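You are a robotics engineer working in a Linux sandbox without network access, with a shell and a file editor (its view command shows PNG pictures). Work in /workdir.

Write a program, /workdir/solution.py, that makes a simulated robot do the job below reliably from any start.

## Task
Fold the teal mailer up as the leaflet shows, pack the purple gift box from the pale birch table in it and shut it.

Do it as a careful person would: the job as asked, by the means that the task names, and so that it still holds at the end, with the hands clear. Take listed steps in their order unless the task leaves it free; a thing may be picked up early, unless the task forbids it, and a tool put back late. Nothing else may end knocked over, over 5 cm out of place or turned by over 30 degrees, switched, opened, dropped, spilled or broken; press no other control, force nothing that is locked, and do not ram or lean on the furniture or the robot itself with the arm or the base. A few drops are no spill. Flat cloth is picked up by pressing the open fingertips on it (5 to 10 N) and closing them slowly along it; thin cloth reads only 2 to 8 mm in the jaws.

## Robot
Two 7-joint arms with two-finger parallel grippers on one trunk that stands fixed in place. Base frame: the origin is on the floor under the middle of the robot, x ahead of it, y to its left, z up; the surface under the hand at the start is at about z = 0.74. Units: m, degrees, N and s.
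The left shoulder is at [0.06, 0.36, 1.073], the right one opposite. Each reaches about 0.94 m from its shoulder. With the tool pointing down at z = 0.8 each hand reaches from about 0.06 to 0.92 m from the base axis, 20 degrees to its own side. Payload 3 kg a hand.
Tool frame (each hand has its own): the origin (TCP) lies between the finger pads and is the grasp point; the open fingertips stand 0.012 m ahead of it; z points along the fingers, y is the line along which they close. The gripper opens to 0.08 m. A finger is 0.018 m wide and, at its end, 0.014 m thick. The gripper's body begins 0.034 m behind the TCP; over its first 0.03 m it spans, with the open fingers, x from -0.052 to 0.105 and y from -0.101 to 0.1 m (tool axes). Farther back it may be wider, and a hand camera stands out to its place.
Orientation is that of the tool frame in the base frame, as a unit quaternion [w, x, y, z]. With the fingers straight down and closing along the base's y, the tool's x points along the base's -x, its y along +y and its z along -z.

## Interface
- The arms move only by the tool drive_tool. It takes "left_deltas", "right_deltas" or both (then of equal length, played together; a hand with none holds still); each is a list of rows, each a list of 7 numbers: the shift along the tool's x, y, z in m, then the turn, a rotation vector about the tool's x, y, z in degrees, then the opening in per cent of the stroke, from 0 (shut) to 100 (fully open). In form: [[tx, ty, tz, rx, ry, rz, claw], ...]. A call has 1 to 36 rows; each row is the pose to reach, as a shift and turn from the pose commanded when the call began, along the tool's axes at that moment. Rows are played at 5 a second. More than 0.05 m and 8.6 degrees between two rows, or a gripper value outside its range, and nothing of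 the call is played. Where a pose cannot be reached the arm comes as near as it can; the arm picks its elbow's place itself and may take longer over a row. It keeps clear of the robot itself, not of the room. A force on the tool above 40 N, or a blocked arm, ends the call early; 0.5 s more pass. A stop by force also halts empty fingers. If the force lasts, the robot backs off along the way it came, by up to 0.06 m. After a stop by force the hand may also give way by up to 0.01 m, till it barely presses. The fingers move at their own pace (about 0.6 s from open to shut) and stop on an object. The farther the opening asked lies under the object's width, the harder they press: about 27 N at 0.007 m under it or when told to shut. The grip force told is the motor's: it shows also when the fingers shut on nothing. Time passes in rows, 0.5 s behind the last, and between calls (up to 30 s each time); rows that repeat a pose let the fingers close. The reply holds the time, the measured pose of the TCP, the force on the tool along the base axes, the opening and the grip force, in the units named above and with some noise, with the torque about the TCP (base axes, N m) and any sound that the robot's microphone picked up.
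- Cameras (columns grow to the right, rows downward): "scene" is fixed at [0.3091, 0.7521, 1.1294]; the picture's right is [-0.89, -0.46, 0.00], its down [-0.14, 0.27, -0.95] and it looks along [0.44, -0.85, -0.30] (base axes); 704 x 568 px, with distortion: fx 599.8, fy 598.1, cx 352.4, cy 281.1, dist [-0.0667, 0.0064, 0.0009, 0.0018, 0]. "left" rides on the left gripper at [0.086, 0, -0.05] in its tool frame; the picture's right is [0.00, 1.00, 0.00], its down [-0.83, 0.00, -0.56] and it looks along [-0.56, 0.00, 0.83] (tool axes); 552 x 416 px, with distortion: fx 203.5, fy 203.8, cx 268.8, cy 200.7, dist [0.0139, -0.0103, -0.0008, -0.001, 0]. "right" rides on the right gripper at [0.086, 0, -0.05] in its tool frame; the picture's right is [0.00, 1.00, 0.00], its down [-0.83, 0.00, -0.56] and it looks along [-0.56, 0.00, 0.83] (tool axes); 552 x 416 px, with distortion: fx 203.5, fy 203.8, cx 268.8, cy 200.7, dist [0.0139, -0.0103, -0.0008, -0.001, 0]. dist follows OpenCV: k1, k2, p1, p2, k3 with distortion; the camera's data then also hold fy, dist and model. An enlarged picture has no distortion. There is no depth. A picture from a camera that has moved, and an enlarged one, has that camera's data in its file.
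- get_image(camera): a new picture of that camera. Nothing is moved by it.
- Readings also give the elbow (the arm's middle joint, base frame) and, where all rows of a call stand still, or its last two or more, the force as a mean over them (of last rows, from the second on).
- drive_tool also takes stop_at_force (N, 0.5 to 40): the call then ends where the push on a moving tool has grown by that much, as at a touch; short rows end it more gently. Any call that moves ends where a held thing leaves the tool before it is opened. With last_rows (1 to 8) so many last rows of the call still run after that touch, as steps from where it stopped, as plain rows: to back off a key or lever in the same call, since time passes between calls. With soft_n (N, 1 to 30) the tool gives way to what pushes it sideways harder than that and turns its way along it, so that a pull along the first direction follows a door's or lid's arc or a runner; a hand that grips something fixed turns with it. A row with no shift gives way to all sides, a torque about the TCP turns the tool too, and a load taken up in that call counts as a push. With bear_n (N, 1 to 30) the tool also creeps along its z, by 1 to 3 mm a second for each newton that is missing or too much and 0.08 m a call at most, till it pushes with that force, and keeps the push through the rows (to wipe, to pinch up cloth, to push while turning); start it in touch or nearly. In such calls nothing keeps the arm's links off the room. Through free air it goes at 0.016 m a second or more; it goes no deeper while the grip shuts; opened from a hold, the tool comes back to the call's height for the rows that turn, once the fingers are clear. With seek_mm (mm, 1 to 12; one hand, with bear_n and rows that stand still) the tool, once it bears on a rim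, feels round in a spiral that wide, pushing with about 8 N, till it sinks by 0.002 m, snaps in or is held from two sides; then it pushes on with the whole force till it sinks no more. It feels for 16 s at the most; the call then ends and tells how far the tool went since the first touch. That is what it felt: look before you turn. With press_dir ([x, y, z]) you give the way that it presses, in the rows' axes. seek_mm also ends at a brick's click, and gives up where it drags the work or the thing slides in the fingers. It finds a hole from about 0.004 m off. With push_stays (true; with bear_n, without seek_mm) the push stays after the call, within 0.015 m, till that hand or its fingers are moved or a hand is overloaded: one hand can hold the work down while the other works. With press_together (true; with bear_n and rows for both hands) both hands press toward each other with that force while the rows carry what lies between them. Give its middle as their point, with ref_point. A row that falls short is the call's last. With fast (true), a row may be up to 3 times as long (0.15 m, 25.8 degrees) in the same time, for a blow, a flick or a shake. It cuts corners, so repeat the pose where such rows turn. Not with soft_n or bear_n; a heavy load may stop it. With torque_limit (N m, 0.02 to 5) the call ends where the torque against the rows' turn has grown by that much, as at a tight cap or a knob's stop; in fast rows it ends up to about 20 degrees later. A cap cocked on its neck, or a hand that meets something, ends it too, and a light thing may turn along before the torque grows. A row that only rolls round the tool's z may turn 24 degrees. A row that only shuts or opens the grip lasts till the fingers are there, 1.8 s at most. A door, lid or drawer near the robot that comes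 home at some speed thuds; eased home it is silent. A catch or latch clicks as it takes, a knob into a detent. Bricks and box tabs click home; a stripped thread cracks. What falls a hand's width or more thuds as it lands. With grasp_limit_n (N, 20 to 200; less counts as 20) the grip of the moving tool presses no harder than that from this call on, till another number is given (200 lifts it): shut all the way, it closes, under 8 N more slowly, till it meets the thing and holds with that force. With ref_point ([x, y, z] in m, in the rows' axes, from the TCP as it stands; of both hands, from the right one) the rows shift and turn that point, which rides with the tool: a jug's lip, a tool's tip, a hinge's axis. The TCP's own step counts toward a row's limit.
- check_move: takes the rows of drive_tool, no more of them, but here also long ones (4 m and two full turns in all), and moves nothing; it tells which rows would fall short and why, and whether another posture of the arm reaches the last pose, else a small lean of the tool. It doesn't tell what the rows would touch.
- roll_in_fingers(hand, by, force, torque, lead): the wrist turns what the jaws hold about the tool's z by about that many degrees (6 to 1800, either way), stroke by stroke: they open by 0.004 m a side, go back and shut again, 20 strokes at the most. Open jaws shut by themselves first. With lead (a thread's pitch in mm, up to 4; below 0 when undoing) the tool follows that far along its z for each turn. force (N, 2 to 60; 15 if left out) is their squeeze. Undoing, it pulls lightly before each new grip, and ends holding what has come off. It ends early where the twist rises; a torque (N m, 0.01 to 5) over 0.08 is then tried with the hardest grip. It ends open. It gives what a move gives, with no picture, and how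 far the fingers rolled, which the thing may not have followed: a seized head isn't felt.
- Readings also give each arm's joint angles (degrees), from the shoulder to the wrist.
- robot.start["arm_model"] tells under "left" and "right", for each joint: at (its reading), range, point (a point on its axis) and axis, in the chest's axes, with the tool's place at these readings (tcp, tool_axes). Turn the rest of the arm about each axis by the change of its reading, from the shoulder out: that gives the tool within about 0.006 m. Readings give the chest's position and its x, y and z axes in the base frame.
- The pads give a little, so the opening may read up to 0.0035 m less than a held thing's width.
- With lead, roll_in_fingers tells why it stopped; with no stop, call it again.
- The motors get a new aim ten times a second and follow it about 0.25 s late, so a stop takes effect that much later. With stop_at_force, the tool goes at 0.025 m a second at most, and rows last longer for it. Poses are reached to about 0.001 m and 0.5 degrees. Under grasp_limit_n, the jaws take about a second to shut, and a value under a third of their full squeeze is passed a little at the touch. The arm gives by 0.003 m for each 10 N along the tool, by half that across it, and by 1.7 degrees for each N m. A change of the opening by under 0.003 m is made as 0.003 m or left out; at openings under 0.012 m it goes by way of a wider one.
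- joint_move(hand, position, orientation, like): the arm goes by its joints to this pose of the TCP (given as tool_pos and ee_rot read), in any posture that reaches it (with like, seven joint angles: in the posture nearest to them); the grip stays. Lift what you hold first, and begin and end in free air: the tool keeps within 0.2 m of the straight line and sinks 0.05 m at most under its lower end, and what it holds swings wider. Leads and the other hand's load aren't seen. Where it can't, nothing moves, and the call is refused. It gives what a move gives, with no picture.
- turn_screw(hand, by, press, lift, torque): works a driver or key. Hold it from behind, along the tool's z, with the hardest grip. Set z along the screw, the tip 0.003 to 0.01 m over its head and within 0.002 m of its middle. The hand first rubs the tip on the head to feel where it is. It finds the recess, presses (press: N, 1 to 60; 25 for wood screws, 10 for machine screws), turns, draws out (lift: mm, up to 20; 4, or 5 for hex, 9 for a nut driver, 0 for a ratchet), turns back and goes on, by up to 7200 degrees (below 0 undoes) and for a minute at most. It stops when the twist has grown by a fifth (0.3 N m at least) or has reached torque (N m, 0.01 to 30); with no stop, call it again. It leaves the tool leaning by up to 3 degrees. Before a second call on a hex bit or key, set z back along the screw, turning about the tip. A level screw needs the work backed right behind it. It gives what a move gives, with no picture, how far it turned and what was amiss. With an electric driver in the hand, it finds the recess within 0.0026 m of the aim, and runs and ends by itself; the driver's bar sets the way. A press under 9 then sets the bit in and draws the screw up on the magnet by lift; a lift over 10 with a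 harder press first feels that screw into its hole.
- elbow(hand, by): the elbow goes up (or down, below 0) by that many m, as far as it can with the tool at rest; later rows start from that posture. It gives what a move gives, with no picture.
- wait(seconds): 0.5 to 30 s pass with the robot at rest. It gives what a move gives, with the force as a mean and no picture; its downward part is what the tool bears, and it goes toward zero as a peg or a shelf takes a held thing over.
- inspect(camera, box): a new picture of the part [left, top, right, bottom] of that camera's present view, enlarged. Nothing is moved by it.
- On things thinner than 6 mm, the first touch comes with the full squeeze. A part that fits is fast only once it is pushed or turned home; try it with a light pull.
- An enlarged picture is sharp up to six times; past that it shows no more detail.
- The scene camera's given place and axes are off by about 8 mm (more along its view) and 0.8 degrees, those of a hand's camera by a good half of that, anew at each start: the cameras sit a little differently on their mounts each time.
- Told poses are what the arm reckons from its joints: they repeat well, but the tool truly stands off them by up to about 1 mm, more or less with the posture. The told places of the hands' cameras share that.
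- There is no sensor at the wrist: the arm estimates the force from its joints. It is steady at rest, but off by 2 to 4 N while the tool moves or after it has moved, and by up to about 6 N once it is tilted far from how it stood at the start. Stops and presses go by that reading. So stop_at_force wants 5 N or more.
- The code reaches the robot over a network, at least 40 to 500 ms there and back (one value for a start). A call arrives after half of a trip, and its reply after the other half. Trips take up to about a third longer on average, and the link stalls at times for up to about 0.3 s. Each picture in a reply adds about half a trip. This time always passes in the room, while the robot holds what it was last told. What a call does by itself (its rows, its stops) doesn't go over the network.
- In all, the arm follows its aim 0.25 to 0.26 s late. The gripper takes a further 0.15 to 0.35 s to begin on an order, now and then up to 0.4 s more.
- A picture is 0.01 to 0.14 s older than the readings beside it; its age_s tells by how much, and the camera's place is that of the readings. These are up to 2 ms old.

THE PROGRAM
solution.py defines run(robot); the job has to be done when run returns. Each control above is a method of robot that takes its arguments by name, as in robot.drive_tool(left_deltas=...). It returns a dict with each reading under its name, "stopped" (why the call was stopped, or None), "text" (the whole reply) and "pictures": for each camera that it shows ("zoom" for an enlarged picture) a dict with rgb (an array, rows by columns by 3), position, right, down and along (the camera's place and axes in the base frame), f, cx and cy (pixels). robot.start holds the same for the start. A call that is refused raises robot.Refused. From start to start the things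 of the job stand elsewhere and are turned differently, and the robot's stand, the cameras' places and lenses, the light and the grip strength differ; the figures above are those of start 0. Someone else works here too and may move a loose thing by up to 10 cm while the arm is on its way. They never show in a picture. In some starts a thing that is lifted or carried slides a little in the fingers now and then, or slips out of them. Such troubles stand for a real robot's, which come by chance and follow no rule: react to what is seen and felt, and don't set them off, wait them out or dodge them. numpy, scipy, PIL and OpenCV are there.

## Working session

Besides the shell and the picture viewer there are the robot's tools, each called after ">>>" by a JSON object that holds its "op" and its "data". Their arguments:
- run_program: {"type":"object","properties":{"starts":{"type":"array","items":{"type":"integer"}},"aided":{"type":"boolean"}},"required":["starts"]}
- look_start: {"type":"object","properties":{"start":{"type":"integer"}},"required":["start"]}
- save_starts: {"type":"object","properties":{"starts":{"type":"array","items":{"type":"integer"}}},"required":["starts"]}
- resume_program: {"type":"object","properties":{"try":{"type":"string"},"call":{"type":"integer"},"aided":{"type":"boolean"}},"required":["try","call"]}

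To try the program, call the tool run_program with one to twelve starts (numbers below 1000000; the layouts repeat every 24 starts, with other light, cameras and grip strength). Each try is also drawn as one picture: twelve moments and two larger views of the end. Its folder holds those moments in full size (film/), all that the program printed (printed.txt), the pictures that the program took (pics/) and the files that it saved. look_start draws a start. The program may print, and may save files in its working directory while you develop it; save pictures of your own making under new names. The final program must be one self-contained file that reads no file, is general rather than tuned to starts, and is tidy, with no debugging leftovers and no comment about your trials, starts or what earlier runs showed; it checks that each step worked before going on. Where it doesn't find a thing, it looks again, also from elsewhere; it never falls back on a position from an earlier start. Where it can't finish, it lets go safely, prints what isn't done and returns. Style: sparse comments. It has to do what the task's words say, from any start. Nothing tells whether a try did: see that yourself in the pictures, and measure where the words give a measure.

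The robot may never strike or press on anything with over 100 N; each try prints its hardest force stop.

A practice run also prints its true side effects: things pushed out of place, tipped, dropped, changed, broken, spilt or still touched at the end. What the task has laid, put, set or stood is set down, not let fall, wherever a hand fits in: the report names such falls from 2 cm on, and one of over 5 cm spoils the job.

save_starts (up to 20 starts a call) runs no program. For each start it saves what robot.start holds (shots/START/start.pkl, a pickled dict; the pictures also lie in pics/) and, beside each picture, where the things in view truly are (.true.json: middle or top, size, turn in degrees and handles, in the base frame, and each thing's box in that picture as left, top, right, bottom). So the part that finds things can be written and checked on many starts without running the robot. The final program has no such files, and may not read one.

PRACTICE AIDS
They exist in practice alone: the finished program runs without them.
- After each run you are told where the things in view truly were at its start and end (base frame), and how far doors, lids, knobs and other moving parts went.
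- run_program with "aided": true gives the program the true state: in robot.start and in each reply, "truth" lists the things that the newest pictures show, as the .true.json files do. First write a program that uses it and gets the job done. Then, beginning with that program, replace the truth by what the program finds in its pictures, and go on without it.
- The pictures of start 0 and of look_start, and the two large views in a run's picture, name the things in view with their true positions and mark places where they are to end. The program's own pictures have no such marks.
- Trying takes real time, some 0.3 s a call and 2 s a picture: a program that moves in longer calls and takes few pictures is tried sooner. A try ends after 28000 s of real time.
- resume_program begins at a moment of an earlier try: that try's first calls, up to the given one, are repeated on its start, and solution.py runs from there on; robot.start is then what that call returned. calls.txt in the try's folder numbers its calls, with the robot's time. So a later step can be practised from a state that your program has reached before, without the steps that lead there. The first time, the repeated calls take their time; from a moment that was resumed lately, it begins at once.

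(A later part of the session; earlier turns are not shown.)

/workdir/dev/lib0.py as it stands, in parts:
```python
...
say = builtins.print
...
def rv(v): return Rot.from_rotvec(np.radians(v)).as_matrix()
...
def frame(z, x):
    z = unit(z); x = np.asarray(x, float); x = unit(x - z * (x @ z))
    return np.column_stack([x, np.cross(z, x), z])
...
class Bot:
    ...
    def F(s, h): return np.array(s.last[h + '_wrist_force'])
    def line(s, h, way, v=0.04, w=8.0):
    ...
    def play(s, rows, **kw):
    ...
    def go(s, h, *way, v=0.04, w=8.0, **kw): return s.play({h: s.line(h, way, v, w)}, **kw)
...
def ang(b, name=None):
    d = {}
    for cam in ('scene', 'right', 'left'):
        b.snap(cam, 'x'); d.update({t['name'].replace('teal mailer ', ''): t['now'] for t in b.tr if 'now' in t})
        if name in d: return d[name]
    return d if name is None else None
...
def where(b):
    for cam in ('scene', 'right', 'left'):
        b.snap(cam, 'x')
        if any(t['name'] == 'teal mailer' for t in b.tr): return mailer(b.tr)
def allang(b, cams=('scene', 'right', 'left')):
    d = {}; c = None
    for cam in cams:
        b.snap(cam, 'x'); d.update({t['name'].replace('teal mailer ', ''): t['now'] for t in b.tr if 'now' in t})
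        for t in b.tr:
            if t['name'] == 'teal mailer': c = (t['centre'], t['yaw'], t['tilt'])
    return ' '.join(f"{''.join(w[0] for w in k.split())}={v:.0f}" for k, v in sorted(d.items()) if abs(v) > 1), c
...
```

```bash
cd /workdir; for r in 011 013; do echo "== $r"; sed -n '/^def main/,$p' runs/${r}_start0/solution.py | head -24; cut -c1-175 runs/${r}_start0/log.txt | head -34; done
```

```text
== 011
def main(robot):
    b = Bot(robot)
    c, M = mailer(robot.start['truth'])
    W = lambda x, y, z: c + M @ np.array([x, y, z])
    Rl = M @ frame([np.tan(np.radians(12)), 0, -1], [-1, 0, 0]); Rr = M @ frame([0, 0, -1], [0, -1, 0]); X = 0.065
    b.both([(W(-0.07, 0.035, 0.1), Rl, 0)], [(W(X, -0.11, 0.1), Rr, 0)])
    b.both([(W(-0.07, 0.035, 0.019),)], [(W(X, -0.11, 0.016),)])
    b.both([(W(-0.07, 0.035, 0.009),)], [(W(X, -0.11, 0.012),)], v=0.002)
    b.go('right', (W(X, -0.105, 0.012),), v=0.002)
    for y in (-0.104, -0.103, -0.102, -0.101): b.go('right', (W(X, y, 0.012),))
    for i in range(1, 8):
        b.go('right', (W(X, -0.101 + 0.0008 * i, 0.012 + 0.003 * i),), v=0.0016)
        a = ang(b, 'front wall'); print('A', a, mailer(b.tr)[0])
    look(b, 'c1', W(0,-0.05,0.01), 80)
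    if a < 5: return
    c, M = mailer(b.tr); L = 0.044
    for A in (45, 60, 90, 110, 130, 150):
        a = np.radians(A)
        z = 0.02 if A <= 90 else 0.036 * np.sin(a)
        y = -0.051 - (L * np.cos(a) if A <= 90 else z / np.tan(a)) - 0.009 - 0.001
        if A > 45: b.go('right', (W(X, -0.11, 0.012 + 0.002),),(W(X, -0.10, 0.012 + 0.004),), v=0.008)
        b.go('right', (W(X, min(y,-0.066), 0.012 + 0.02),), (W(X, y, 0.012 + z),), v=0.006)
        h = ang(b, 'front wall')
        b.go('right', (W(X, min(y,-0.066), 0.012 + 0.03),),(W(X, -0.11, 0.012 + 0.02),), v=0.01)
#1 t=3.0  l p=[0.6374 0.1122 0.8406] err=[-0.4 -0.4  0.6] ang=[ 0.1  0.2 -0.4] F=[-0.2  0.5  0.6] M=[-0.21, -0.18, -0.02] w=0.0 g=20.5 r p=[ 0.4949 -0.0246  0.8404] err=[-0.3 
#2 t=4.2  l p=[0.6376 0.1123 0.7591] err=[-0.2 -0.3  0.1] ang=[-0.   0.3 -0. ] F=[-0.8  0.7  0. ] M=[0.04, -0.21, 0.14] w=0.0 g=20.8 r p=[ 0.4946 -0.0247  0.7558] err=[-0.6  0
#3 t=5.7  l p=[0.6383 0.112  0.7559] err=[ 0.5 -0.6  6.9] ang=[ 0.1  0.1 -0. ] F=[-6.9  2.2 14.3] M=[0.18, 0.06, 0.22] w=0.0 g=20.3 r p=[ 0.495  -0.0247  0.7522] err=[-0.2  0.
#4 t=6.9  r p=[ 0.4998 -0.0249  0.7522] err=[-0.4 -0.1  0.2] ang=[-0.2 -0.   0.1] F=[-1.2 -0.5  0.5] M=[0.0, 0.03, 0.12] w=0.0 g=21.3
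#5 t=7.7  r p=[ 0.5007 -0.0243  0.7523] err=[-0.5  0.5  0.3] ang=[-0.2 -0.   0.1] F=[-0.5  0.2 -0.4] M=[-0.12, 0.04, 0.16] w=0.0 g=21.1
#6 t=8.5  r p=[ 0.5016 -0.0247  0.7524] err=[-0.6  0.1  0.4] ang=[-0.2 -0.   0.1] F=[-2.4  1.4 -0.9] M=[-0.19, -0.01, 0.03] w=0.0 g=21.1
#7 t=9.2  r p=[ 0.5027 -0.0252  0.7523] err=[-0.4 -0.4  0.3] ang=[-0.2 -0.   0.1] F=[-2.2  0.5 -0.5] M=[-0.16, 0.06, 0.04] w=0.0 g=20.8
#8 t=10.0  r p=[ 0.5029 -0.0251  0.7521] err=[-1.2 -0.3  0.1] ang=[-0.2  0.1  0.1] F=[-3.2 -0.4 -0.1] M=[-0.17, 0.1, 0.05] w=0.0 g=21.1
#9 t=11.0  r p=[ 0.5051 -0.0247  0.7554] err=[0.2 0.  0.4] ang=[-0.1 -0.   0.1] F=[-1.   0.  -0.9] M=[0.08, 0.04, -0.04] w=0.0 g=20.8
A 0.2 [0.606 0.041 0.74 ]
#10 t=12.3  r p=[ 0.5059 -0.0245  0.7577] err=[ 0.2  0.2 -0.3] ang=[-0.2 -0.   0.1] F=[ 0.4  0.4 -1.5] M=[-0.06, 0.11, 0.14] w=0.0 g=21.1
A 0.2 [0.606 0.041 0.74 ]
#11 t=13.7  r p=[ 0.5065 -0.0244  0.7606] err=[-0.   0.3 -0.4] ang=[-0.2 -0.   0.1] F=[ 0.3  0.  -1.4] M=[-0.09, 0.17, 0.17] w=0.0 g=21.1
A 0.2 [0.606 0.041 0.74 ]
#12 t=15.0  r p=[ 0.5077 -0.0246  0.7638] err=[ 0.4  0.1 -0.2] ang=[-0.2 -0.   0.1] F=[-0.6  0.7 -0.8] M=[-0.22, 0.1, 0.15] w=0.0 g=21.2
A 0.2 [0.606 0.041 0.74 ]
#13 t=16.3  r p=[ 0.508  -0.0242  0.7669] err=[-0.1  0.5 -0.1] ang=[-0.2 -0.   0.1] F=[ 0.  -0.5 -0.6] M=[0.02, 0.25, -0.11] w=0.0 g=21.3
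A 0.2 [0.606 0.041 0.74 ]
#14 t=17.7  r p=[ 0.5089 -0.0242  0.77  ] err=[-0.   0.5  0. ] ang=[-0.1 -0.   0.1] F=[-0.2 -0.6 -1. ] M=[-0.1, 0.2, 0.03] w=0.0 g=20.6
A 0.2 [0.606 0.041 0.74 ]
#15 t=19.0  r p=[ 0.5097 -0.0248  0.7726] err=[-0.  -0.1 -0.4] ang=[-0.2 -0.   0.1] F=[-0.3  0.3  0.8] M=[-0.13, 0.12, 0.22] w=0.0 g=20.8
A 0.2 [0.606 0.041 0.74 ]
   ANG {} [([0.606, 0.041, 0.741], -88.0, 0)] seen 16
== 013
def main(robot):
    b = Bot(robot)
    c, M = where(b)
    W = lambda x, y, z: c + M @ np.array([x, y, z])
    Rl = M @ frame([np.tan(np.radians(15)), 0, -1], [-1, 0, 0]); Rr = M @ frame([0, 0.45, -1], [0, -1, 0]); X = 0.065; Rv = M @ frame([0, 0, -1], [0, -1, 0])
    b.go('left', (W(-0.07, 0.05, 0.1), Rl, 60))
    b.both([(W(-0.07, 0.045, 0.019),)], [(W(X, -0.13, 0.1), Rr, 0), (W(X, -0.125, -0.005),)])
    b.go('left', (W(-0.07, 0.045, 0.009),), v=0.002)
    b.go('right', (W(X, -0.105, -0.005),), v=0.005)
    for i in range(1, 5):
        b.go('right', (W(X, -0.105 + 0.004 * i, -0.005 + 0.008 * i),), v=0.003)
        a = ang(b, 'front wall'); say('A', a, b.F('right'), b.last['right_moment'])
    b.go('right', (W(X, -0.08, 0.03), Rv), v=0.003)
    look(b, 'c1', W(0,-0.05,0.01), 80)
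    c, M = mailer(b.tr); L = 0.044
    for A in (60, 90, 110, 130, 150, 170):
        a = np.radians(A)
        z = 0.02 if A <= 90 else 0.036 * np.sin(a)
        y = -0.051 - (L * np.cos(a) if A <= 90 else z / np.tan(a)) - 0.009 - 0.001
        if A > 60: b.go('right', (W(X, -0.11, 0.012 + 0.003),),(W(X, -0.10, 0.012 + 0.004),), v=0.008)
        b.go('right', (W(X, min(y,-0.066), 0.012 + 0.02),), (W(X, y, 0.012 + z),), v=0.006)
        h = ang(b, 'front wall'); F = b.F('right')
        b.go('right', (W(X, min(y,-0.066), 0.012 + 0.03),),(W(X, -0.11, 0.012 + 0.02),), v=0.01)
        f = ang(b, 'front wall'); robot.wait(seconds=15); g = ang(b, 'front wall')
#1 t=80.8  l p=[0.5812 0.1177 0.84  ] err=[ 0.7 -1.   0. ] ang=[ 0.1 -0.  -0.5] F=[-1.   0.4 -0.5] M=[0.06, -0.21, 0.21] w=0.0477 g=0.1
#2 t=84.2  l p=[0.5754 0.1179 0.7589] err=[-0.1 -0.6 -0.1] ang=[ 0.   0.2 -0.2] F=[ 0.6  0.9 -1.4] M=[-0.27, -0.01, -0.03] w=0.0477 g=0.1 r p=[ 0.4105 -0.022   0.7353] err=[0.
#3 t=85.8  l p=[0.5759 0.1184 0.7561] err=[ 0.4 -0.1  7.1] ang=[ 0.1 -0.  -0.2] F=[-5.9  2.2 16.8] M=[-0.14, 0.0, 0.06] w=0.0477 g=0.0
#4 t=87.2  r p=[ 0.4303 -0.0213  0.735 ] err=[-0.   0.3  0. ] ang=[ 0.1  0.1 -0.1] F=[-0.7 -1.1  0.2] M=[0.07, 0.08, 0.11] w=0.0 g=21.0
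#5 t=88.3  r p=[ 0.4336 -0.0222  0.7424] err=[-0.7 -0.7 -0.6] ang=[0.  0.1 0. ] F=[-2.6 -1.  -1.9] M=[-0.03, 0.04, 0.03] w=0.0 g=21.2
#6 t=89.9  r p=[ 0.4371 -0.022   0.7504] err=[-1.2 -0.7 -0.6] ang=[0.  0.1 0. ] F=[-3.6 -1.7 -1.9] M=[-0.11, 0.24, -0.05] w=0.0 g=20.2
#7 t=91.5  r p=[ 0.4404 -0.0223  0.7578] err=[-1.9 -1.1 -1.2] ang=[0.  0.2 0. ] F=[-5.9 -3.8 -2. ] M=[0.04, 0.02, 0.02] w=0.0 g=21.2
#8 t=93.0  r p=[ 0.4455 -0.022   0.7671] err=[-0.8 -0.9  0.1] ang=[0.1 0.1 0. ] F=[-5.1 -2.9 -3.4] M=[-0.02, -0.07, 0.09] w=0.0 g=20.9
#9 t=94.8  r p=[ 0.4542 -0.0221  0.7707] err=[-1.1 -1.3  0.7] ang=[-0.3  0.2  0.2] F=[-6.2 -3.5  1.2] M=[0.01, -0.01, 0.1] w=0.0 g=21.2
   ANG {'left back ear': 1.4, 'left outer wall': 0.9, 'front wall': 43.0, 'left lid wing': 1.3} [([0.541, 0.047, 0.741], -85.0, 0)] seen 16
#10 t=96.4  r p=[ 0.4631 -0.0251  0.773 ] err=[-0.9 -0.1  1. ] ang=[-0.2  0.1  0.2] F=[-6.7 -2.1  1.4] M=[-0.04, -0.13, 0.19] w=0.0 g=21.1
#11 t=98.1  r p=[ 0.4372 -0.027   0.7723] err=[0.1 0.3 0.3] ang=[-0.2 -0.   0.1] F=[ 1.7 -0.3  0.8] M=[0.0, 0.22, 0.11] w=0.0 g=21.0
#12 t=116.0  r p=[ 0.4472 -0.0265  0.7559] err=[ 0.2 -0.  -0.1] ang=[-0.2  0.1 -0.1] F=[-1.7  0.7 -0.2] M=[-0.22, 0.04, 0.1] w=0.0 g=20.5
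#13 t=118.2  r p=[ 0.4842 -0.024   0.773 ] err=[-1.7 -0.9  1. ] ang=[-0.3  0.2  0.2] F=[-7.2 -4.6  5.6] M=[-0.04, -0.11, 0.23] w=0.0 g=21.0
#14 t=120.6  r p=[ 0.4369 -0.0277  0.772 ] err=[-0.2 -0.4  0. ] ang=[-0.2 -0.  -0.1] F=[ 1.3 -0.1  0.5] M=[-0.03, 0.19, 0.16] w=0.0 g=21.1
#15 t=138.5  r p=[ 0.4469 -0.0265  0.756 ] err=[-0.1 -0.   0. ] ang=[-0.2  0.1 -0.1] F=[-0.2  0.   0.8] M=[-0.09, 0.02, -0.02] w=0.0 g=20.8
#16 t=141.3  r p=[ 0.4969 -0.0225  0.7863] err=[-1.3 -0.5  0.5] ang=[-0.3  0.2  0.2] F=[-5.6 -2.6  3.1] M=[-0.13, 0.11, 0.07] w=0.0 g=21.4
#17 t=143.8  r p=[ 0.4373 -0.0278  0.772 ] err=[ 0.2 -0.5  0. ] ang=[-0.2 -0.   0.1] F=[ 2.2  0.  -0.8] M=[-0.13, 0.14, 0.14] w=0.0 g=21.2
#18 t=161.7  r p=[ 0.4469 -0.0259  0.7562] err=[-0.1  0.6  0.2] ang=[-0.2  0.1  0.1] F=[-0.7 -1.  -0.1] M=[0.14, 0.07, 0.08] w=0.0 g=20.8
#19 t=164.7  r p=[ 0.5089 -0.0213  0.7793] err=[-0.  -0.2 -0.3] ang=[-0.2  0.1  0.1] F=[-1.6  0.   0.5] M=[0.06, -0.05, 0.11] w=0.0 g=21.0
#20 t=167.2  r p=[ 0.4371 -0.0273  0.7718] err=[ 0.   0.  -0.2] ang=[-0.2 -0.   0.1] F=[ 1.2 -0.5  0. ] M=[0.12, 0.27, -0.03] w=0.0 g=21.3
#21 t=185.2  r p=[ 0.4474 -0.0267  0.7558] err=[ 0.4 -0.2 -0.2] ang=[-0.2  0.1 -0.1] F=[-0.8 -0.6  0.7] M=[-0.01, -0.05, -0.05] w=0.0 g=21.0
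#22 t=188.6  r p=[ 0.5167 -0.0206  0.7697] err=[-0.3 -0.2 -0.3] ang=[-0.2  0.1 -0.1] F=[-1.9  0.4 -0.5] M=[-0.16, -0.07, 0.09] w=0.0 g=21.3
#23 t=191.5  r p=[ 0.4368 -0.0276  0.7713] err=[-0.3 -0.3 -0.7] ang=[-0.2  0.1 -0.1] F=[ 1.5 -0.1  1.1] M=[-0.02, 0.31, 0.17] w=0.0 g=21.2
#24 t=209.5  r p=[ 0.447  -0.0266  0.7562] err=[-0.  -0.1  0.2] ang=[-0.2  0.1  0.1] F=[-2.5 -0.3 -0.5] M=[0.07, -0.15, 0.09] w=0.0 g=21.3
#25 t=213.1  r p=[ 0.5214 -0.0199  0.7587] err=[0.2 0.1 0.4] ang=[-0.2  0.1  0.1] F=[-1.9  0.2  1.8] M=[-0.16, 0.09, 0.16] w=0.0 g=21.4
#26 t=216.0  r p=[ 0.4364 -0.0273  0.7723] err=[-0.7  0.   0.3] ang=[-0.2 -0.   0.1] F=[ 1.4 -0.6  0.5] M=[0.22, 0.26, 0.14] w=0.0 g=21.2
```

```bash
cd /workdir; cat runs/012_start0/printed.txt; for r in 004 005; do echo == $r; sed -n '/^def run(robot)/,$p' runs/${r}_start0/solution.py | tail -22 | cut -c1-200; done; cut -c1-210 runs/005_start0/printed.txt | head -40
```

```text
0 0.001 100 0.005 [-1.4  0.1  1.6] [-2.5 -1.4  5. ] [0.0002 0.0407] [0.001 0.013] 0.7545
0 0.006 100 0.005 [-4.5  1.5 10.9] [ 0.2  5.3 10.8] [ 0.0013 -0.039 ] [ 0.002 -0.022] 0.7543
0 0.003 100 0.002 [-1.6  1.   5.9] [-1.7 -1.6  7.7] [-0.0001  0.0398] [0.    0.019] 0.7545
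15 0.003 100 0.005 [-2.7  2.1  6.5] [-0.7  3.2  6.5] [ 0.0016 -0.039 ] [ 0.001 -0.027] 0.7564
15 0.003 100 0.005 [-2.  -0.7  7.3] [-1.8 -2.8  8.2] [0.0005 0.0383] [0.001 0.027] 0.7561
30 0.003 100 0.005 [-4.1 -0.1  8.3] [0.6 4.7 7.8] [ 0.0017 -0.0383] [ 0.001 -0.028] 0.7573
30 0.003 100 0.005 [-2.2  1.2  5.9] [ 1.1 -3.9  6.1] [0.0008 0.0386] [0.    0.029] 0.7573
0 0.003 0 0.005 [-2.1  2.   6.3] [-1.1  4.4  5.8] [ 0.0001 -0.0396] [ 0.001 -0.03 ] 0.7544
[0.533 0.047 0.74 ]
== 004
    # look at the fingers from the scene camera
    b.go('left', ([0.5, 0.45, 0.95], DOWN, 100))
    print(b.last['text']); print(list(b.last.keys()), list(b.last.get('pictures',{}).keys()))
    sc = robot.start['pictures']['scene']
    P = sc['position'] + 0.38 * sc['along'] + np.array([0,0,-0.06])
    Rf = frame([0,0,-1], -sc['along'])
    b.go('left', (P, frame([0,0,-1],[-0.457,0.89,0]), 100))
    b.snap('scene','a0'); zoom_at(b,'scene',P+[0,0,0.02],110,'a1')
    b.go('left', (P, None, 0),(P,None,0),(P,None,0),(P,None,0))
    zoom_at(b,'scene',P+[0,0,0.01],60,'a2')
    b.go('left', (P, frame([0,0,-1],[-0.89,-0.457,0]), 0))
    b.snap('scene','a3'); zoom_at(b,'scene',P+[0,0,0.01],60,'a4')
    b.snap('left','a5')
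    # view of the blank from above
    b.go('left', ([0.66,0.3,0.98], DOWN, 100))
    b.go('left', ([0.66,0.042,0.98], DOWN, 100)) if False else None
    b.go('right', ([0.6,-0.4,1.0], DOWN, 100))
    b.go('left', ([0.62,0.042,0.93], rv([0,25,0])@DOWN, 100))
    p=b.snap('left','a6'); b.angles()
    import pickle; pickle.dump(p,open('a6.pkl','wb'))
    for i,(bx) in enumerate([[130,60,280,173],[270,60,420,173],[130,160,280,273],[270,160,420,273]]):
        p=b.snap('left',f'a7{i}',bx); pickle.dump(p,open(f'a7{i}.pkl','wb'))
== 005
def run(robot):
    b = Bot(robot)
    c, M = mailer(robot.start['truth'])
    W = lambda x, y, z: c + M @ np.array([x, y, z])
    Rr = M @ frame([-0.4, 0, -1], [1, 0, 0]); Rl = M @ frame([0, 0, -1], [-1, 0, 0])
    b.both([(W(-0.2, 0, 0.1), Rl, 0)], [(W(0.03, 0, 0.1), Rr, 0)])
    b.both([(W(-0.195, 0.02, 0.022), Rl, 0)], [(W(0.03, 0, 0.025), Rr, 0)])
    print(b.r.wait(seconds=0.5)['right_wrist_force'])
    for z in (0.019,0.018,0.017, 0.016, 0.015, 0.014,0.013):
        b.go('right', (W(0.03, 0, z),))
    for z in (0.014, 0.013, 0.0125, 0.012, 0.0115, 0.011):
        b.go('left', (W(-0.195, 0.02, z),))
    b.go('left', (W(-0.195, 0.02, 0.0118),))
    look(b, 'b0', W(-0.15,0,0.01), 80)
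    for x in (-0.19,-0.188,-0.187,-0.186,-0.185):
        b.go('left', (W(x, 0.02, 0.0118),))
    look(b, 'b1', W(-0.15,0,0.01), 80)
    for i in range(1,7):
        b.go('left', (W(-0.185+0.001*i, 0.02, 0.0118+0.003*i),))
        look(b, f'b2{i}', W(-0.15,0,0.01), 80)
#1 t=3.0 real=1.5 l p=[0.6003 0.2415 0.8403] err=[-0.2 -0.5  0.3] F=[-0.4  0.6  0.4] w=0.0 r p=[0.6043 0.012  0.8402] err=[-0.2 -0.   0.2] F=[ 0.3 -0.8  0.3] w=0.0 
#2 t=4.2 real=0.7 l p=[0.6205 0.2375 0.7619] err=[-0.1  0.2 -0.1] F=[-0.2  0.5  0.2] w=0.0 r p=[0.6046 0.0122 0.7649] err=[ 0.1  0.2 -0.1] F=[-0.1  0.2  0. ] w=0.0 
[0.0, 0.4, 0.0]
#3 t=6.0 real=0.9 r p=[0.6046 0.0124 0.7588] err=[ 0.1  0.4 -0.2] F=[0.2 0.8 1. ] w=0.0 
#4 t=6.8 real=0.5 r p=[0.6047 0.0124 0.7579] err=[ 0.2  0.4 -0.1] F=[-0.8  0.6  1.2] w=0.0 
#5 t=7.6 real=0.5 r p=[0.6045 0.0124 0.7569] err=[-0.   0.4 -0.1] F=[ 0.1 -0.1  0. ] w=0.0 
#6 t=8.3 real=0.9 r p=[0.6045 0.0123 0.7566] err=[-0.   0.3  0.6] F=[-1.  -0.3  2.4] w=0.0 
#7 t=9.1 real=1.4 r p=[0.6045 0.0123 0.7565] err=[-0.   0.3  1.5] F=[-1.7 -0.4  5.2] w=0.0 
#8 t=9.9 real=1.0 r p=[0.6045 0.0123 0.7565] err=[-0.   0.3  2.5] F=[-1.5 -0.3  5. ] w=0.0 
#9 t=10.7 real=1.0 r p=[0.6045 0.0123 0.7564] err=[-0.   0.3  3.4] F=[-2.5 -0.8  7.1] w=0.0 
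#10 t=11.5 real=1.3 l p=[0.6202 0.2373 0.7544] err=[-0.4 -0.   0.4] F=[0.  0.7 0.4] w=0.0 
#11 t=12.2 real=1.0 l p=[0.6201 0.2373 0.753 ] err=[-0.5 -0.   0. ] F=[ 0.   0.2 -0.5] w=0.0 
#12 t=13.0 real=1.0 l p=[0.6201 0.2371 0.7528] err=[-0.5 -0.2  0.3] F=[ 0.4  0.7 -0.3] w=0.0 
#13 t=13.8 real=1.0 l p=[0.6201 0.2371 0.7526] err=[-0.5 -0.2  0.6] F=[ 0.3  0.6 -0.1] w=0.0 
#14 t=14.6 real=1.2 l p=[0.6201 0.2371 0.7526] err=[-0.5 -0.2  1.1] F=[0.2 0.7 1.8] w=0.0 
#15 t=15.3 real=1.5 l p=[0.6201 0.2371 0.7526] err=[-0.5 -0.2  1.6] F=[0.6 0.8 2.1] w=0.0 
#16 t=16.1 real=1.5 l p=[0.6201 0.2371 0.7526] err=[-0.5 -0.2  0.8] F=[0.7 0.7 2.1] w=0.0 
   ANG {} [([0.604, 0.042, 0.741], -89.0, 0)] seen 16
#17 t=17.4 real=2.3 l p=[0.6202 0.2323 0.7524] err=[-0.5 -0.   0.6] F=[-0.2  3.9  0.9] w=0.0 
#18 t=18.2 real=1.4 l p=[0.6202 0.2303 0.7524] err=[-0.5 -0.   0.6] F=[-0.8  3.8  1.3] w=0.0 
#19 t=18.9 real=1.4 l p=[0.6203 0.2301 0.7524] err=[-0.4  0.8  0.6] F=[-1.   4.4  1.5] w=0.0 
#20 t=19.7 real=1.4 l p=[0.6205 0.2292 0.7525] err=[-0.3  0.9  0.7] F=[-0.4  5.   2. ] w=0.0 
#21 t=20.5 real=1.5 l p=[0.6205 0.229  0.7525] err=[-0.3  1.7  0.7] F=[0.6 7.5 1.9] w=0.0 
   ANG {} [([0.604, 0.042, 0.741], -89.0, 0)] seen 16
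#22 t=21.8 real=2.5 l p=[0.6201 0.2279 0.754 ] err=[-0.7  1.6 -0.8] F=[ 0.5  5.3 -1.7] w=0.0 
   ANG {'left outer wall': 1.0} [([0.604, 0.04, 0.741], -89.0, 0)] seen 16
#23 t=23.0 real=1.8 l p=[0.6202 0.227  0.7569] err=[-0.6  1.7 -0.9] F=[ 1.3  5.6 -1.7] w=0.0 
   ANG {'left inner wall': 1.2, 'left wall top': 1.3, 'left outer wall': 1.6} [([0.604, 0.04, 0.741], -89.0, 0)] seen 16
#24 t=24.2 real=2.0 l p=[0.6203 0.226  0.7601] err=[-0.5  1.7 -0.7] F=[-0.1  5.8 -2. ] w=0.0 
   ANG {'left inner wall': 2.8, 'left wall top': 3.0, 'left outer wall': 1.8} [([0.604, 0.039, 0.741], -89.0, 0)] seen 16
#25 t=25.4 real=1.9 l p=[0.6198 0.2248 0.7634] err=[-1.   1.5 -0.4] F=[ 0.8  6.5 -1.1] w=0.0 
   ANG {'left inner wall': 5.7, 'left wall top': 5.8, 'left outer wall': 0.9} [([0.604, 0.039, 0.741], -89.0, 0)] seen 16
#26 t=26.8 real=2.0 l p=[0.6204 0.2235 0.7664] err=[-0.5  1.2 -0.4] F=[-0.5  5.1 -1.2] w=0.0 
   ANG {'left inner wall': 8.7, 'left wall top': 8.6} [([0.605, 0.038, 0.741], -89.0, 0)] seen 16
#27 t=28.0 real=2.0 l p=[0.6202 0.2226 0.7698] err=[-0.7  1.3  0. ] F=[ 0.8  5.1 -0.8] w=0.0 
   ANG {'left inner wall': 10.8, 'left wall top': 10.7} [([0.605, 0.038, 0.741], -89.0, 0)] seen 16
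```

```bash
cd /workdir; cat > dev/e10.py <<'EOF'
def main(robot):
    b = Bot(robot); h = 'left'
    def trial(kind, N, inter, slope, step, psi0=30, pre=0.001):
        c, M = where(b)
        W = lambda x, y, z: c + M @ np.array([x, y, z])
        w = 0.076 if kind == 'yaw' else 0.07
        Ik = lambda w: np.array([0, w / 2 + 0.0135, 0.012])
        def rot(psi, roll): return rv([0, 0, psi]) @ rv([-roll, 0, 0]) @ frame([0, 0, -1], [-1, 0, 0])
        sink = 0.0004 * N; give = 1.7 * N * 0.04
        def pose(I, psi, roll, w, load=1.0):
            R = rot(psi, roll); p = I - R @ Ik(w)
            return W(*(p - [0, 0, sink * load])), M @ rot(psi, roll + give * load), w / 0.0008
        s = f'{kind} N{N} i{inter} s{slope} st{step} psi{psi0}:'
        try:
            if kind == 'yaw':
                Ok = np.array([-0.009, -w / 2, 0.012])
                I = np.array([0.03, -0.095, 0]) - rot(psi0, 0) @ (Ok - Ik(w)); I[2] = 0.002
                def solve(y, z): return fsolve(lambda a: (I + rot(*a) @ (Ok - Ik(w)))[1:] - [y, z], [psi0, 0])
                a = solve(-0.099, -pre)
                p, R, g = pose(I, *a, w, 0)
                b.go(h, (p + Z * 0.04, R, g), (p + Z * 0.005,)); b.go(h, pose(I, *a, w), v=0.002)
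                b.go(h, pose(I, *solve(-0.095 + inter, -pre), w), w=1)
                s += f' F {b.F(h)} M {b.last[h+"_moment"]}'
                b.play({h: [pose(I, *solve(-0.051 - np.sqrt(0.044 ** 2 - z * z) + inter + slope * z, z), w) for z in np.arange(0, 0.0061, step)]})
            else:
                I = np.array([-0.04, -0.095 + w + 0.0135, 0.002])
                r0 = -np.degrees((0.002 + pre) / 0.083)
                p, R, g = pose(I, 0, r0, w + 0.003, 0)
                b.go(h, (p + Z * 0.04, R, g), (p + Z * 0.005,)); b.go(h, pose(I, 0, r0, w + 0.003), v=0.002)
                p, R, g = b.cmd[h]  + (0,)
                b.go(h, (p, R, (w - inter) / 0.0008), (p, R, (w - inter) / 0.0008))
                s += f' F {b.F(h)} M {b.last[h+"_moment"]} w {b.last[h+"_width"]} g {b.last[h+"_finger_force"]}'
                rows = []
                for k, z in enumerate(np.arange(0, 0.0061, step)):
                    p, R, g = pose(I, 0, np.degrees((z - 0.002) / 0.083), w + 0.003); rows.append((p, R, (w - inter - slope * (k + 1)) / 0.0008))
                b.play({h: rows})
            s += f' ANGLE {ang(b, "front wall")}'
        except SystemError as e: s += ' STOP ' + str(e)[:40]
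        b.go(h, (b.cmd[h][0] + W(0, -0.002, 0.014) - c, None, 100), v=0.004); b.go(h, (b.cmd[h][0] + Z * 0.02,))
        say(s, allang(b, ('scene',)))
    trial('grip', 8, 0.003, 0, 0.003)
    trial('grip', 12, 0.003, 0, 0.003)
    trial('grip', 12, 0.003, 0.003, 0.003)
    trial('grip', 16, 0.003, 0, 0.003, pre=0)
    trial('grip', 16, 0.003, 0.003, 0.002, pre=0)
    trial('yaw', 20, 0.003, 0.5, 0.002, pre=0)
    trial('yaw', 28, 0.003, 0.4, 0.002, pre=0)
    trial('yaw', 28, 0.003, 0.4, 0.002, 20, pre=0)
EOF
cat dev/lib0.py dev/e10.py > solution.py
```

```text
(no output)
```

>>> {"op": "run_program", "data": {"starts": [0], "aided": true}}

```text
start 0: the program ran to its end; ended at 81 s after 67 calls; force stops 3, the hardest at 40 N; side effects: none; picture: runs/019_start0/film.png
truly, at the start (base frame, m): teal mailer middle [0.604, 0.042, 0.741], turned -89.0 degrees; gift box middle [0.67, -0.192, 0.75], turned -89.0 degrees; teal mailer inside top [0.608, 0.042, 0.742], turned -89.0 degrees; gift box middle [0.69, -0.28, 0.75], turned 3.0 degrees; teal mailer left inner wall middle [0.602, 0.198, 0.741], turned to 0.0 degrees (shut 90.0, open 0.0); teal mailer left wall top middle [0.602, 0.174, 0.741], turned to 0.0 degrees (shut 90.0, open 0.0); teal mailer right inner wall middle [0.605, -0.114, 0.741], turned to 0.0 degrees (shut 90.0, open 0.0); teal mailer left outer wall middle [0.603, 0.15, 0.741], turned to -0.0 degrees (shut 90.0, open 0.0); teal mailer right wall top middle [0.605, -0.091, 0.741], turned to 0.0 degrees (shut 90.0, open 0.0); teal mailer left back ear middle [0.674, 0.147, 0.741], turned to 0.0 degrees (shut 90.0, open 0.0); teal mailer left front ear middle [0.531, 0.146, 0.741], turned to -0.0 degrees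 (shut 90.0, open 0.0); teal mailer right outer wall middle [0.605, -0.066, 0.741], turned to -0.0 degrees (shut 90.0, open 0.0); gift box middle [0.69, 0.4, 0.75], turned 5.0 degrees; teal mailer right front ear middle [0.533, -0.064, 0.741], turned to -0.0 degrees (shut 90.0, open 0.0); teal mailer right back ear middle [0.676, -0.063, 0.741], turned to 0.0 degrees (shut 90.0, open 0.0); teal mailer left lid wing middle [0.75, 0.136, 0.741], turned to 0.0 degrees (shut 90.0, open 0.0)
truly, at the end (base frame, m): teal mailer middle [0.662, 0.037, 0.741], turned -86.0 degrees; gift box middle [0.67, -0.192, 0.75], turned -89.0 degrees; teal mailer inside top [0.666, 0.038, 0.742], turned -86.0 degrees; teal mailer front wall middle [0.589, 0.032, 0.741], turned to 0.0 degrees (shut 90.0, open 0.0); teal mailer right front ear middle [0.597, -0.072, 0.741], turned to 0.0 degrees (shut 90.0, open 0.0); teal mailer left front ear middle [0.583, 0.137, 0.741], turned to 1.3 degrees (shut 90.0, open 0.0); teal mailer right outer wall middle [0.669, -0.07, 0.741], turned to 0.0 degrees (shut 90.0, open 0.0); teal mailer left outer wall middle [0.654, 0.145, 0.741], turned to 0.3 degrees (shut 90.0, open 0.0); teal mailer back wall middle [0.735, 0.042, 0.741], turned to -0.0 degrees (shut 90.0, open 0.0); teal mailer right wall top middle [0.67, -0.095, 0.741], turned to -0.0 degrees (shut 90.0, open 0.0); teal mailer left wall top middle [0.653, 0.169, 0.741], turned to -0.0 degrees (shut 90.0, open 0.0); teal mailer right inner wall middle [0.672, -0.118, 0.741], turned to -0.0 degrees (shut 90.0, open 0.0); teal mailer right back ear middle [0.74, -0.063, 0.741], turned to 0.1 degrees (shut 90.0, open 0.0); teal mailer left inner wall middle [0.651, 0.193, 0.741], turned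 to -0.0 degrees (shut 90.0, open 0.0); teal mailer left back ear middle [0.726, 0.147, 0.741], turned to 0.4 degrees (shut 90.0, open 0.0); teal mailer lid middle [0.806, 0.047, 0.741], turned to 0.0 degrees (shut 90.0, open 0.0)
truly, parts that move: teal mailer left inner wall turns from 90 (shut) to 0 (open) degrees: 0 at the start, 0 to 0 on the way, -0 at the end; teal mailer left wall top turns from 90 (shut) to 0 (open) degrees: 0 at the start, 0 to 0 on the way, -0 at the end; teal mailer right inner wall turns from 90 (shut) to 0 (open) degrees: 0 at the start, 0 to 0 on the way, -0 at the end; teal mailer left outer wall turns from 90 (shut) to 0 (open) degrees: -0 at the start, -0 to 0.4 on the way, 0.3 at the end; teal mailer right wall top turns from 90 (shut) to 0 (open) degrees: 0 at the start, 0 to 0 on the way, -0 at the end; teal mailer left back ear turns from 90 (shut) to 0 (open) degrees: 0 at the start, 0 to 0.4 on the way, 0.4 at the end; teal mailer left front ear turns from 90 (shut) to 0 (open) degrees: -0 at the start, -0 to 1.4 on the way, 1.3 at the end; teal mailer right outer wall turns from 90 (shut) to 0 (open) degrees: -0 at the start, -0 to 0.3 on the way, 0 at the end
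grip N8 i0.003 s0 st0.003 psi30: F [-2.2 -0.8  9.4] M [0.0, 0.15, 0.14] w 0.0673 g 0.1 ANGLE 0.4 ('', ([0.607, 0.042, 0.741], -90.0, 0))
grip N12 i0.003 s0 st0.003 psi30: F [-3.6  3.  13.3] M [-0.17, -0.12, 0.14] w 0.0681 g 2.1 ANGLE 0.8 ('', ([0.611, 0.041, 0.741], -90.0, 0))
grip N12 i0.003 s0.003 st0.003 psi30: F [-2.   1.9 11.1] M [0.08, -0.01, 0.08] w 0.0673 g 0.8 ANGLE 1.4 ('fw=1', ([0.619, 0.04, 0.741], -90.0, 0))
grip N16 i0.003 s0 st0.003 psi30: F [-3.6  2.2 15.2] M [0.14, -0.41, 0.17] w 0.0684 g 3.2 ANGLE 7.5 ('', ([0.623, 0.039, 0.741], -90.0, 0))
grip N16 i0.003 s0.003 st0.002 psi30: F [-2.3  1.7 13.4] M [0.1, -0.75, 0.21] w 0.0692 g 4.4 STOP stopped in row 4 (left hand): the force  ('lfe=1', ([0.651, 0.037, 0.741], -91.0, 0))
yaw N20 i0.003 s0.5 st0.002 psi30: F [-4.2  4.7 15.6] M [0.25, -0.66, 0.02] ANGLE 0.0 ('lfe=1', ([0.654, 0.038, 0.741], -89.0, 0))
yaw N28 i0.003 s0.4 st0.002 psi30: STOP stopped in row 8 (left hand): the force  ('lfe=1', ([0.657, 0.038, 0.741], -88.0, 0))
yaw N28 i0.003 s0.4 st0.002 psi20: STOP stopped in row 11 (left hand): the force ('lfe=1', ([0.662, 0.037, 0.741], -86.0, 0))
```

```bash
cd /workdir; grep -B2 -l "passed its limit" runs/*/log.txt runs/*/printed.txt; for f in runs/006_start0/log.txt runs/007_start0/log.txt runs/009_start0/log.txt runs/019_start0/log.txt; do echo == $f; grep -B2 "passed its limit" $f | cut -c1-170 | head -14; done; sed -n '/^def run(robot)/,$p' runs/006_start0/solution.py | head -14 | cut -c1-220
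```

```text
runs/006_start0/log.txt
runs/007_start0/log.txt
runs/016_start0/log.txt
runs/019_start0/log.txt
runs/016_start0/printed.txt
== runs/006_start0/log.txt
#1 t=3.0 real=1.6 l p=[0.6219 0.1419 0.8402] err=[-0.4 -0.4  0.2] F=[0.1 1.1 1. ] w=0.0 r p=[ 0.4858 -0.0399  0.8401] err=[0.4 0.2 0.1] F=[ 1.  -1.2  0.7] w=0.0 
#2 t=4.2 real=0.7 l p=[0.6327 0.0826 0.7628] err=[-0.6 -0.2  0.4] F=[-0.1  1.6  0.8] w=0.0 r p=[ 0.4904 -0.011   0.7614] err=[ 0.5  0.4 -0.6] F=[-0.6  0.5  0.8] w=0.0 
#3 t=5.2 real=1.0 l p=[0.6336 0.083  0.7577] err=[0.3 0.2 5.3] F=[-0.6 -0.7  1.5] w=0.01 stopped in row 1 (left hand): the force on the tool passed its limit at 40 N (the
   > stops so far: 1, the hardest at 40 N | stopped in row 1 (left hand): the force on the tool passed its limit at 40 N (the readings are from after the stop); the comma
== runs/007_start0/log.txt
#2 t=5.7 real=0.5 l p=[0.6242 0.1934 0.8004] err=[-17.8  35.7  42.4] F=[-0.1 -0.1 -0.5] w=0.0799 r p=[ 0.4955 -0.0196  0.758 ] err=[0.4 0.3 0. ] F=[ 0.3 -0.2  0.5] w=0.0 
#3 t=6.9 real=1.0 l p=[0.6242 0.1931 0.791 ] err=[-17.8  35.4  42. ] F=[ 0.7  0.6 -0.9] w=0.0799 r p=[ 0.4953 -0.0197  0.7521] err=[0.2 0.2 0.3] F=[ 0.7 -0.4  2.5] w=0.0 
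#4 t=8.0 real=0.8 r p=[ 0.5002 -0.0191  0.7521] err=[-2.4  0.7  0.3] F=[-0.7 -0.3  0.7] w=0.0089 stopped in row 2 (right hand): the force on the tool passed its limit at 
   > stopped in row 2 (right hand): the force on the tool passed its limit at 40 N (the readings are from after the stop); the commanded pose is now the measured one
--
   ANG {} [([0.605, 0.042, 0.741], -89.0, 0)] seen 16
   ANG {} [([0.605, 0.042, 0.741], -89.0, 0)] seen 16
#8 t=25.6 real=1.3 r p=[ 0.5165 -0.0198  0.7542] err=[11.4 -0.1 -1.8] F=[ 0.1 -0.6  1.3] w=0.0 stopped in row 2 (right hand): the force on the tool passed its limit at 40
   > stopped in row 2 (right hand): the force on the tool passed its limit at 40 N (the readings are from after the stop); the commanded pose is now the measured one
--
   ANG {} [([0.605, 0.042, 0.741], -89.0, 0)] seen 16
   ANG {} [([0.605, 0.042, 0.741], -89.0, 0)] seen 16
#11 t=40.6 real=1.5 r p=[ 0.5332 -0.0192  0.7541] err=[28.1  0.5 -1.9] F=[-0.2  0.   1.5] w=0.0 stopped in row 2 (right hand): the force on the tool passed its limit at 4
   > stopped in row 2 (right hand): the force on the tool passed its limit at 40 N (the readings are from after the stop); the commanded pose is now the measured one
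== runs/009_start0/log.txt
== runs/019_start0/log.txt
#27 t=42.3  l p=[0.5623 0.0783 0.7534] err=[ 1.1 -0.7  7. ] ang=[-0.1 -0.8  0.2] F=[-2.3  1.7 13.4] M=[0.1, -0.75, 0.21] w=0.0692 g=4.4
#28 t=48.4  l p=[0.5621 0.0791 0.7544] err=[-0.   0.1  4.4] ang=[-0.1 -4.1  0.1] F=[ 1.4  0.5 -1.3] M=[-0.15, -0.06, 0.15] w=0.0673 g=2.7
   > stopped in row 4 (left hand): the force on the tool passed its limit at 40 N (the readings are from after the stop); the commanded pose is now the measured one
--
#38 t=66.2  l p=[0.5872 0.0358 0.7535] err=[ 2.  -1.4 11.9] ang=[ 0.5 -1.5  0.2] F=[-6.2  4.5 22.8] M=[0.52, -0.93, 0.35] w=0.0751 g=0.1
#39 t=68.2  l p=[0.5908 0.0316 0.7537] err=[ 2.   0.5 12.1] ang=[ 1.1 -1.5 -2.3] F=[-0.5 -0.3  1. ] M=[-0.08, -0.11, 0.37] w=0.0759 g=0.1
   > stopped in row 8 (left hand): the force on the tool passed its limit at 40 N (the readings are from after the stop); the commanded pose is now the measured one
--
#43 t=75.5  l p=[0.594  0.0325 0.7533] err=[ 1.2 -0.4 11.7] ang=[-0.  -1.4  0.4] F=[-9.5  6.4 23.9] M=[0.24, -1.15, 0.49] w=0.0747 g=0.1
#44 t=78.4  l p=[0.5989 0.0245 0.754 ] err=[ 2.7  0.7 12.4] ang=[ 0.2 -1.8 -0.7] F=[-0.4  1.7 -1.4] M=[-0.28, -0.13, 0.0] w=0.0759 g=0.0
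   > stopped in row 11 (left hand): the force on the tool passed its limit at 40 N (the readings are from after the stop); the commanded pose is now the measured one
def run(robot):
    b = Bot(robot)
    c, M = mailer(robot.start['truth'])
    W = lambda x, y, z: c + M @ np.array([x, y, z])
    # holder: left, leaning to the left; folder: right, leaning to the right
    Rl = M @ frame([0.7, 0, -1], [-1, 0, 0]); Rr = M @ frame([-0.35, 0, -1], [1, 0, 0])
    def tcp(tip, R, off): return tip - R @ np.array(off)
    lo = [0.008, 0, 0.012]
    b.both([(W(-0.1, 0.02, 0.1), Rl, 0)], [(W(0.08, -0.12, 0.1), Rr, 0)])
    b.both([(tcp(W(-0.04, 0.03, 0.008), Rl, lo), Rl)], [(tcp(W(0.055, -0.115, 0.008), Rr, lo), Rr)])
    b.go('left', (tcp(W(-0.04, 0.03, -0.002), Rl, lo),))
    Rr = M @ frame([0, 0, -1], [1, 0, 0])
    b.go('right', (W(0.06, -0.115, 0.02), Rr))
    b.go('right', (W(0.06, -0.113, 0.012), Rr))
```

```bash
cd /workdir; cat > dev/e12.py <<'EOF'
def main(robot):
    b = Bot(robot)
    def yaw(M): return np.degrees(np.arctan2(M[1, 0], M[0, 0]))
    RH = {'left': frame([0, -0.15, -1], [0, 1, 0]), 'right': frame([0, 0.15, -1], [0, -1, 0])}
    def stroke(pts, d, dpsi, dz=0.003, v=0.005, g=0, R=None, twist=False):
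        c, M = where(b); rows = {}
        z0 = {h: 0.002 + (0.0132 if R is None else 0.0123) for h in pts}
        P = {h: c + M @ np.array([*q, 0]) for h, q in pts.items()}
        RR = {h: RH[h] if R is None else R for h in pts}
        b.play({h: b.line(h, [(P[h] + Z * 0.04, RR[h], g), (P[h] + Z * (z0[h] + 0.003),)]) for h in pts})
        b.play({h: b.line(h, [(P[h] + Z * (z0[h] - dz),)], v=0.002) for h in pts})
        n = int(max(np.linalg.norm(d), abs(np.radians(dpsi)) * max(0.05, max(np.linalg.norm(q) for q in pts.values()))) / v) + 1
        try:
            b.play({h: [(c + np.array([*d, 0]) * t + rv([0, 0, dpsi * t]) @ (P[h] - c) + Z * (z0[h] - dz), rv([0, 0, dpsi * t * twist]) @ RR[h], g) for t in np.arange(1, n + 1) / n] for h in pts})
        except SystemError: say('stop')
        b.play({h: b.line(h, [(b.cmd[h][0] + Z * 0.03,)]) for h in pts})
        c1, M1 = where(b); say(pts, d, dpsi, dz, v, '->', (c1 - c)[:2], round(yaw(M1) - yaw(M)))
    b.go('left', (np.array([0.6, 0.2, 0.85]), RH['left'], 0))
    stroke({'left': (0, 0)}, (0, 0.08), 0)
    stroke({'left': (0, 0)}, (-0.06, 0), 0, v=0.01)
    stroke({'left': (0, 0)}, (0.04, 0), 0, v=0.0015)
    stroke({'left': (0, 0)}, (0, -0.05), 0, v=0.02)
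    b.go('left', (np.array([0.6, 0.2, 0.8]),))
    b.go('right', (np.array([0.6, -0.1, 0.85]), RH['right'], 0))
    two = {'left': (-0.155, 0), 'right': (0.155, 0)}
    stroke(two, (0, 0), 20)
    stroke(two, (0, 0), -20, dz=0.005)
    two = {'left': (-0.11, 0), 'right': (0.11, 0)}
    stroke(two, (0, 0), -20)
    two = {'left': (-0.07, -0.04), 'right': (0.07, 0.04)}
    stroke(two, (0, 0), 20)
    b.go('right', (np.array([0.6, -0.3, 0.9]),))
    stroke({'left': (0, 0)}, (0, 0), 40, g=100, R=frame([0, 0, -1], [-1, 1, 0]), twist=True)
    stroke({'left': (0, 0)}, (0, 0.04), -40, g=100, R=frame([0, 0, -1], [0, 1, 0]), twist=True)
EOF
cat dev/lib0.py dev/e12.py > solution.py
```

```text
(no output)
```

>>> {"op": "run_program", "data": {"starts": [0], "aided": true}}

```text
start 0: the program ran to its end; ended at 80 s after 64 calls; force stops 1, the hardest at 40 N; side effects: none; picture: runs/020_start0/film.png
truly, at the start (base frame, m): teal mailer middle [0.604, 0.042, 0.741], turned -89.0 degrees; gift box middle [0.67, -0.192, 0.75], turned -89.0 degrees; teal mailer inside top [0.608, 0.042, 0.742], turned -89.0 degrees; gift box middle [0.69, -0.28, 0.75], turned 3.0 degrees; teal mailer left inner wall middle [0.602, 0.198, 0.741], turned to 0.0 degrees (shut 90.0, open 0.0); teal mailer left wall top middle [0.602, 0.174, 0.741], turned to 0.0 degrees (shut 90.0, open 0.0); teal mailer right inner wall middle [0.605, -0.114, 0.741], turned to 0.0 degrees (shut 90.0, open 0.0); teal mailer left outer wall middle [0.603, 0.15, 0.741], turned to -0.0 degrees (shut 90.0, open 0.0); teal mailer right wall top middle [0.605, -0.091, 0.741], turned to 0.0 degrees (shut 90.0, open 0.0); teal mailer left back ear middle [0.674, 0.147, 0.741], turned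 to 0.0 degrees (shut 90.0, open 0.0); teal mailer left front ear middle [0.531, 0.146, 0.741], turned to -0.0 degrees (shut 90.0, open 0.0); teal mailer right outer wall middle [0.605, -0.066, 0.741], turned to -0.0 degrees (shut 90.0, open 0.0); gift box middle [0.69, 0.4, 0.75], turned 5.0 degrees; teal mailer right front ear middle [0.533, -0.064, 0.741], turned to -0.0 degrees (shut 90.0, open 0.0); teal mailer right back ear middle [0.676, -0.063, 0.741], turned to 0.0 degrees (shut 90.0, open 0.0); teal mailer left lid wing middle [0.75, 0.136, 0.741], turned to 0.0 degrees (shut 90.0, open 0.0)
truly, at the end (base frame, m): teal mailer middle [0.583, 0.095, 0.741], turned -105.0 degrees; gift box middle [0.67, -0.192, 0.75], turned -89.0 degrees; teal mailer inside top [0.587, 0.094, 0.742], turned -105.0 degrees; teal mailer front wall middle [0.513, 0.114, 0.741], turned to -0.0 degrees (shut 90.0, open 0.0); teal mailer back wall middle [0.653, 0.076, 0.741], turned to 0.0 degrees (shut 90.0, open 0.0); teal mailer left outer wall middle [0.611, 0.199, 0.741], turned to 0.0 degrees (shut 90.0, open 0.0); teal mailer left front ear middle [0.541, 0.215, 0.741], turned to 0.0 degrees (shut 90.0, open 0.0); teal mailer left wall top middle [0.618, 0.222, 0.741], turned to 0.2 degrees (shut 90.0, open 0.0); teal mailer left back ear middle [0.679, 0.177, 0.741], turned to 0.1 degrees (shut 90.0, open 0.0); teal mailer right outer wall middle [0.555, -0.009, 0.741], turned to 0.0 degrees (shut 90.0, open 0.0); teal mailer right front ear middle [0.486, 0.012, 0.741], turned to 0.0 degrees (shut 90.0, open 0.0); teal mailer left inner wall middle [0.624, 0.245, 0.741], turned to 0.0 degrees (shut 90.0, open 0.0); teal mailer right back ear middle [0.624, -0.025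, 0.741], turned to 0.0 degrees (shut 90.0, open 0.0); teal mailer right wall top middle [0.548, -0.033, 0.741], turned to 0.3 degrees (shut 90.0, open 0.0); teal mailer lid middle [0.723, 0.057, 0.741], turned to -0.0 degrees (shut 90.0, open 0.0); teal mailer left lid wing middle [0.75, 0.146, 0.741], turned to 0.0 degrees (shut 90.0, open 0.0)
truly, parts that move: teal mailer left inner wall turns from 90 (shut) to 0 (open) degrees: 0 at the start, 0 to 0.1 on the way, 0 at the end; teal mailer left wall top turns from 90 (shut) to 0 (open) degrees: 0 at the start, 0 to 0.2 on the way, 0.2 at the end; teal mailer right inner wall turns from 90 (shut) to 0 (open) degrees: 0 at the start, 0 to 0.1 on the way, 0 at the end; teal mailer left outer wall turns from 90 (shut) to 0 (open) degrees: -0 at the start, -0 to -0 on the way, 0 at the end; teal mailer right wall top turns from 90 (shut) to 0 (open) degrees: 0 at the start, 0 to 0.3 on the way, 0.3 at the end; teal mailer left back ear turns from 90 (shut) to 0 (open) degrees: 0 at the start, 0 to 0.1 on the way, 0.1 at the end; teal mailer left front ear turns from 90 (shut) to 0 (open) degrees: -0 at the start, -0 to -0 on the way, 0 at the end; teal mailer right outer wall turns from 90 (shut) to 0 (open) degrees: -0 at the start, -0 to 0.1 on the way, 0 at the end
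{'left': (0, 0)} (0, 0.08) 0 0.003 0.005 -> [0.001 0.072] -4
{'left': (0, 0)} (-0.06, 0) 0 0.003 0.01 -> [-0.052 -0.001] 1
{'left': (0, 0)} (0.04, 0) 0 0.003 0.0015 -> [ 0.033 -0.001] 0
{'left': (0, 0)} (0, -0.05) 0 0.003 0.02 -> [ 0.001 -0.04 ] 2
{'left': (-0.155, 0), 'right': (0.155, 0)} (0, 0) 20 0.003 0.005 -> [-0.001  0.001] 15
{'left': (-0.155, 0), 'right': (0.155, 0)} (0, 0) -20 0.005 0.005 -> [-0.001 -0.001] -15
{'left': (-0.11, 0), 'right': (0.11, 0)} (0, 0) -20 0.003 0.005 -> [-0.002 -0.001] -15
stop
{'left': (-0.07, -0.04), 'right': (0.07, 0.04)} (0, 0) 20 0.003 0.005 -> [0.002 0.001] 0
{'left': (0, 0)} (0, 0) 40 0.003 0.005 -> [-0.004  0.   ] 6
{'left': (0, 0)} (0, 0.04) -40 0.003 0.005 -> [0.002 0.023] -6
```

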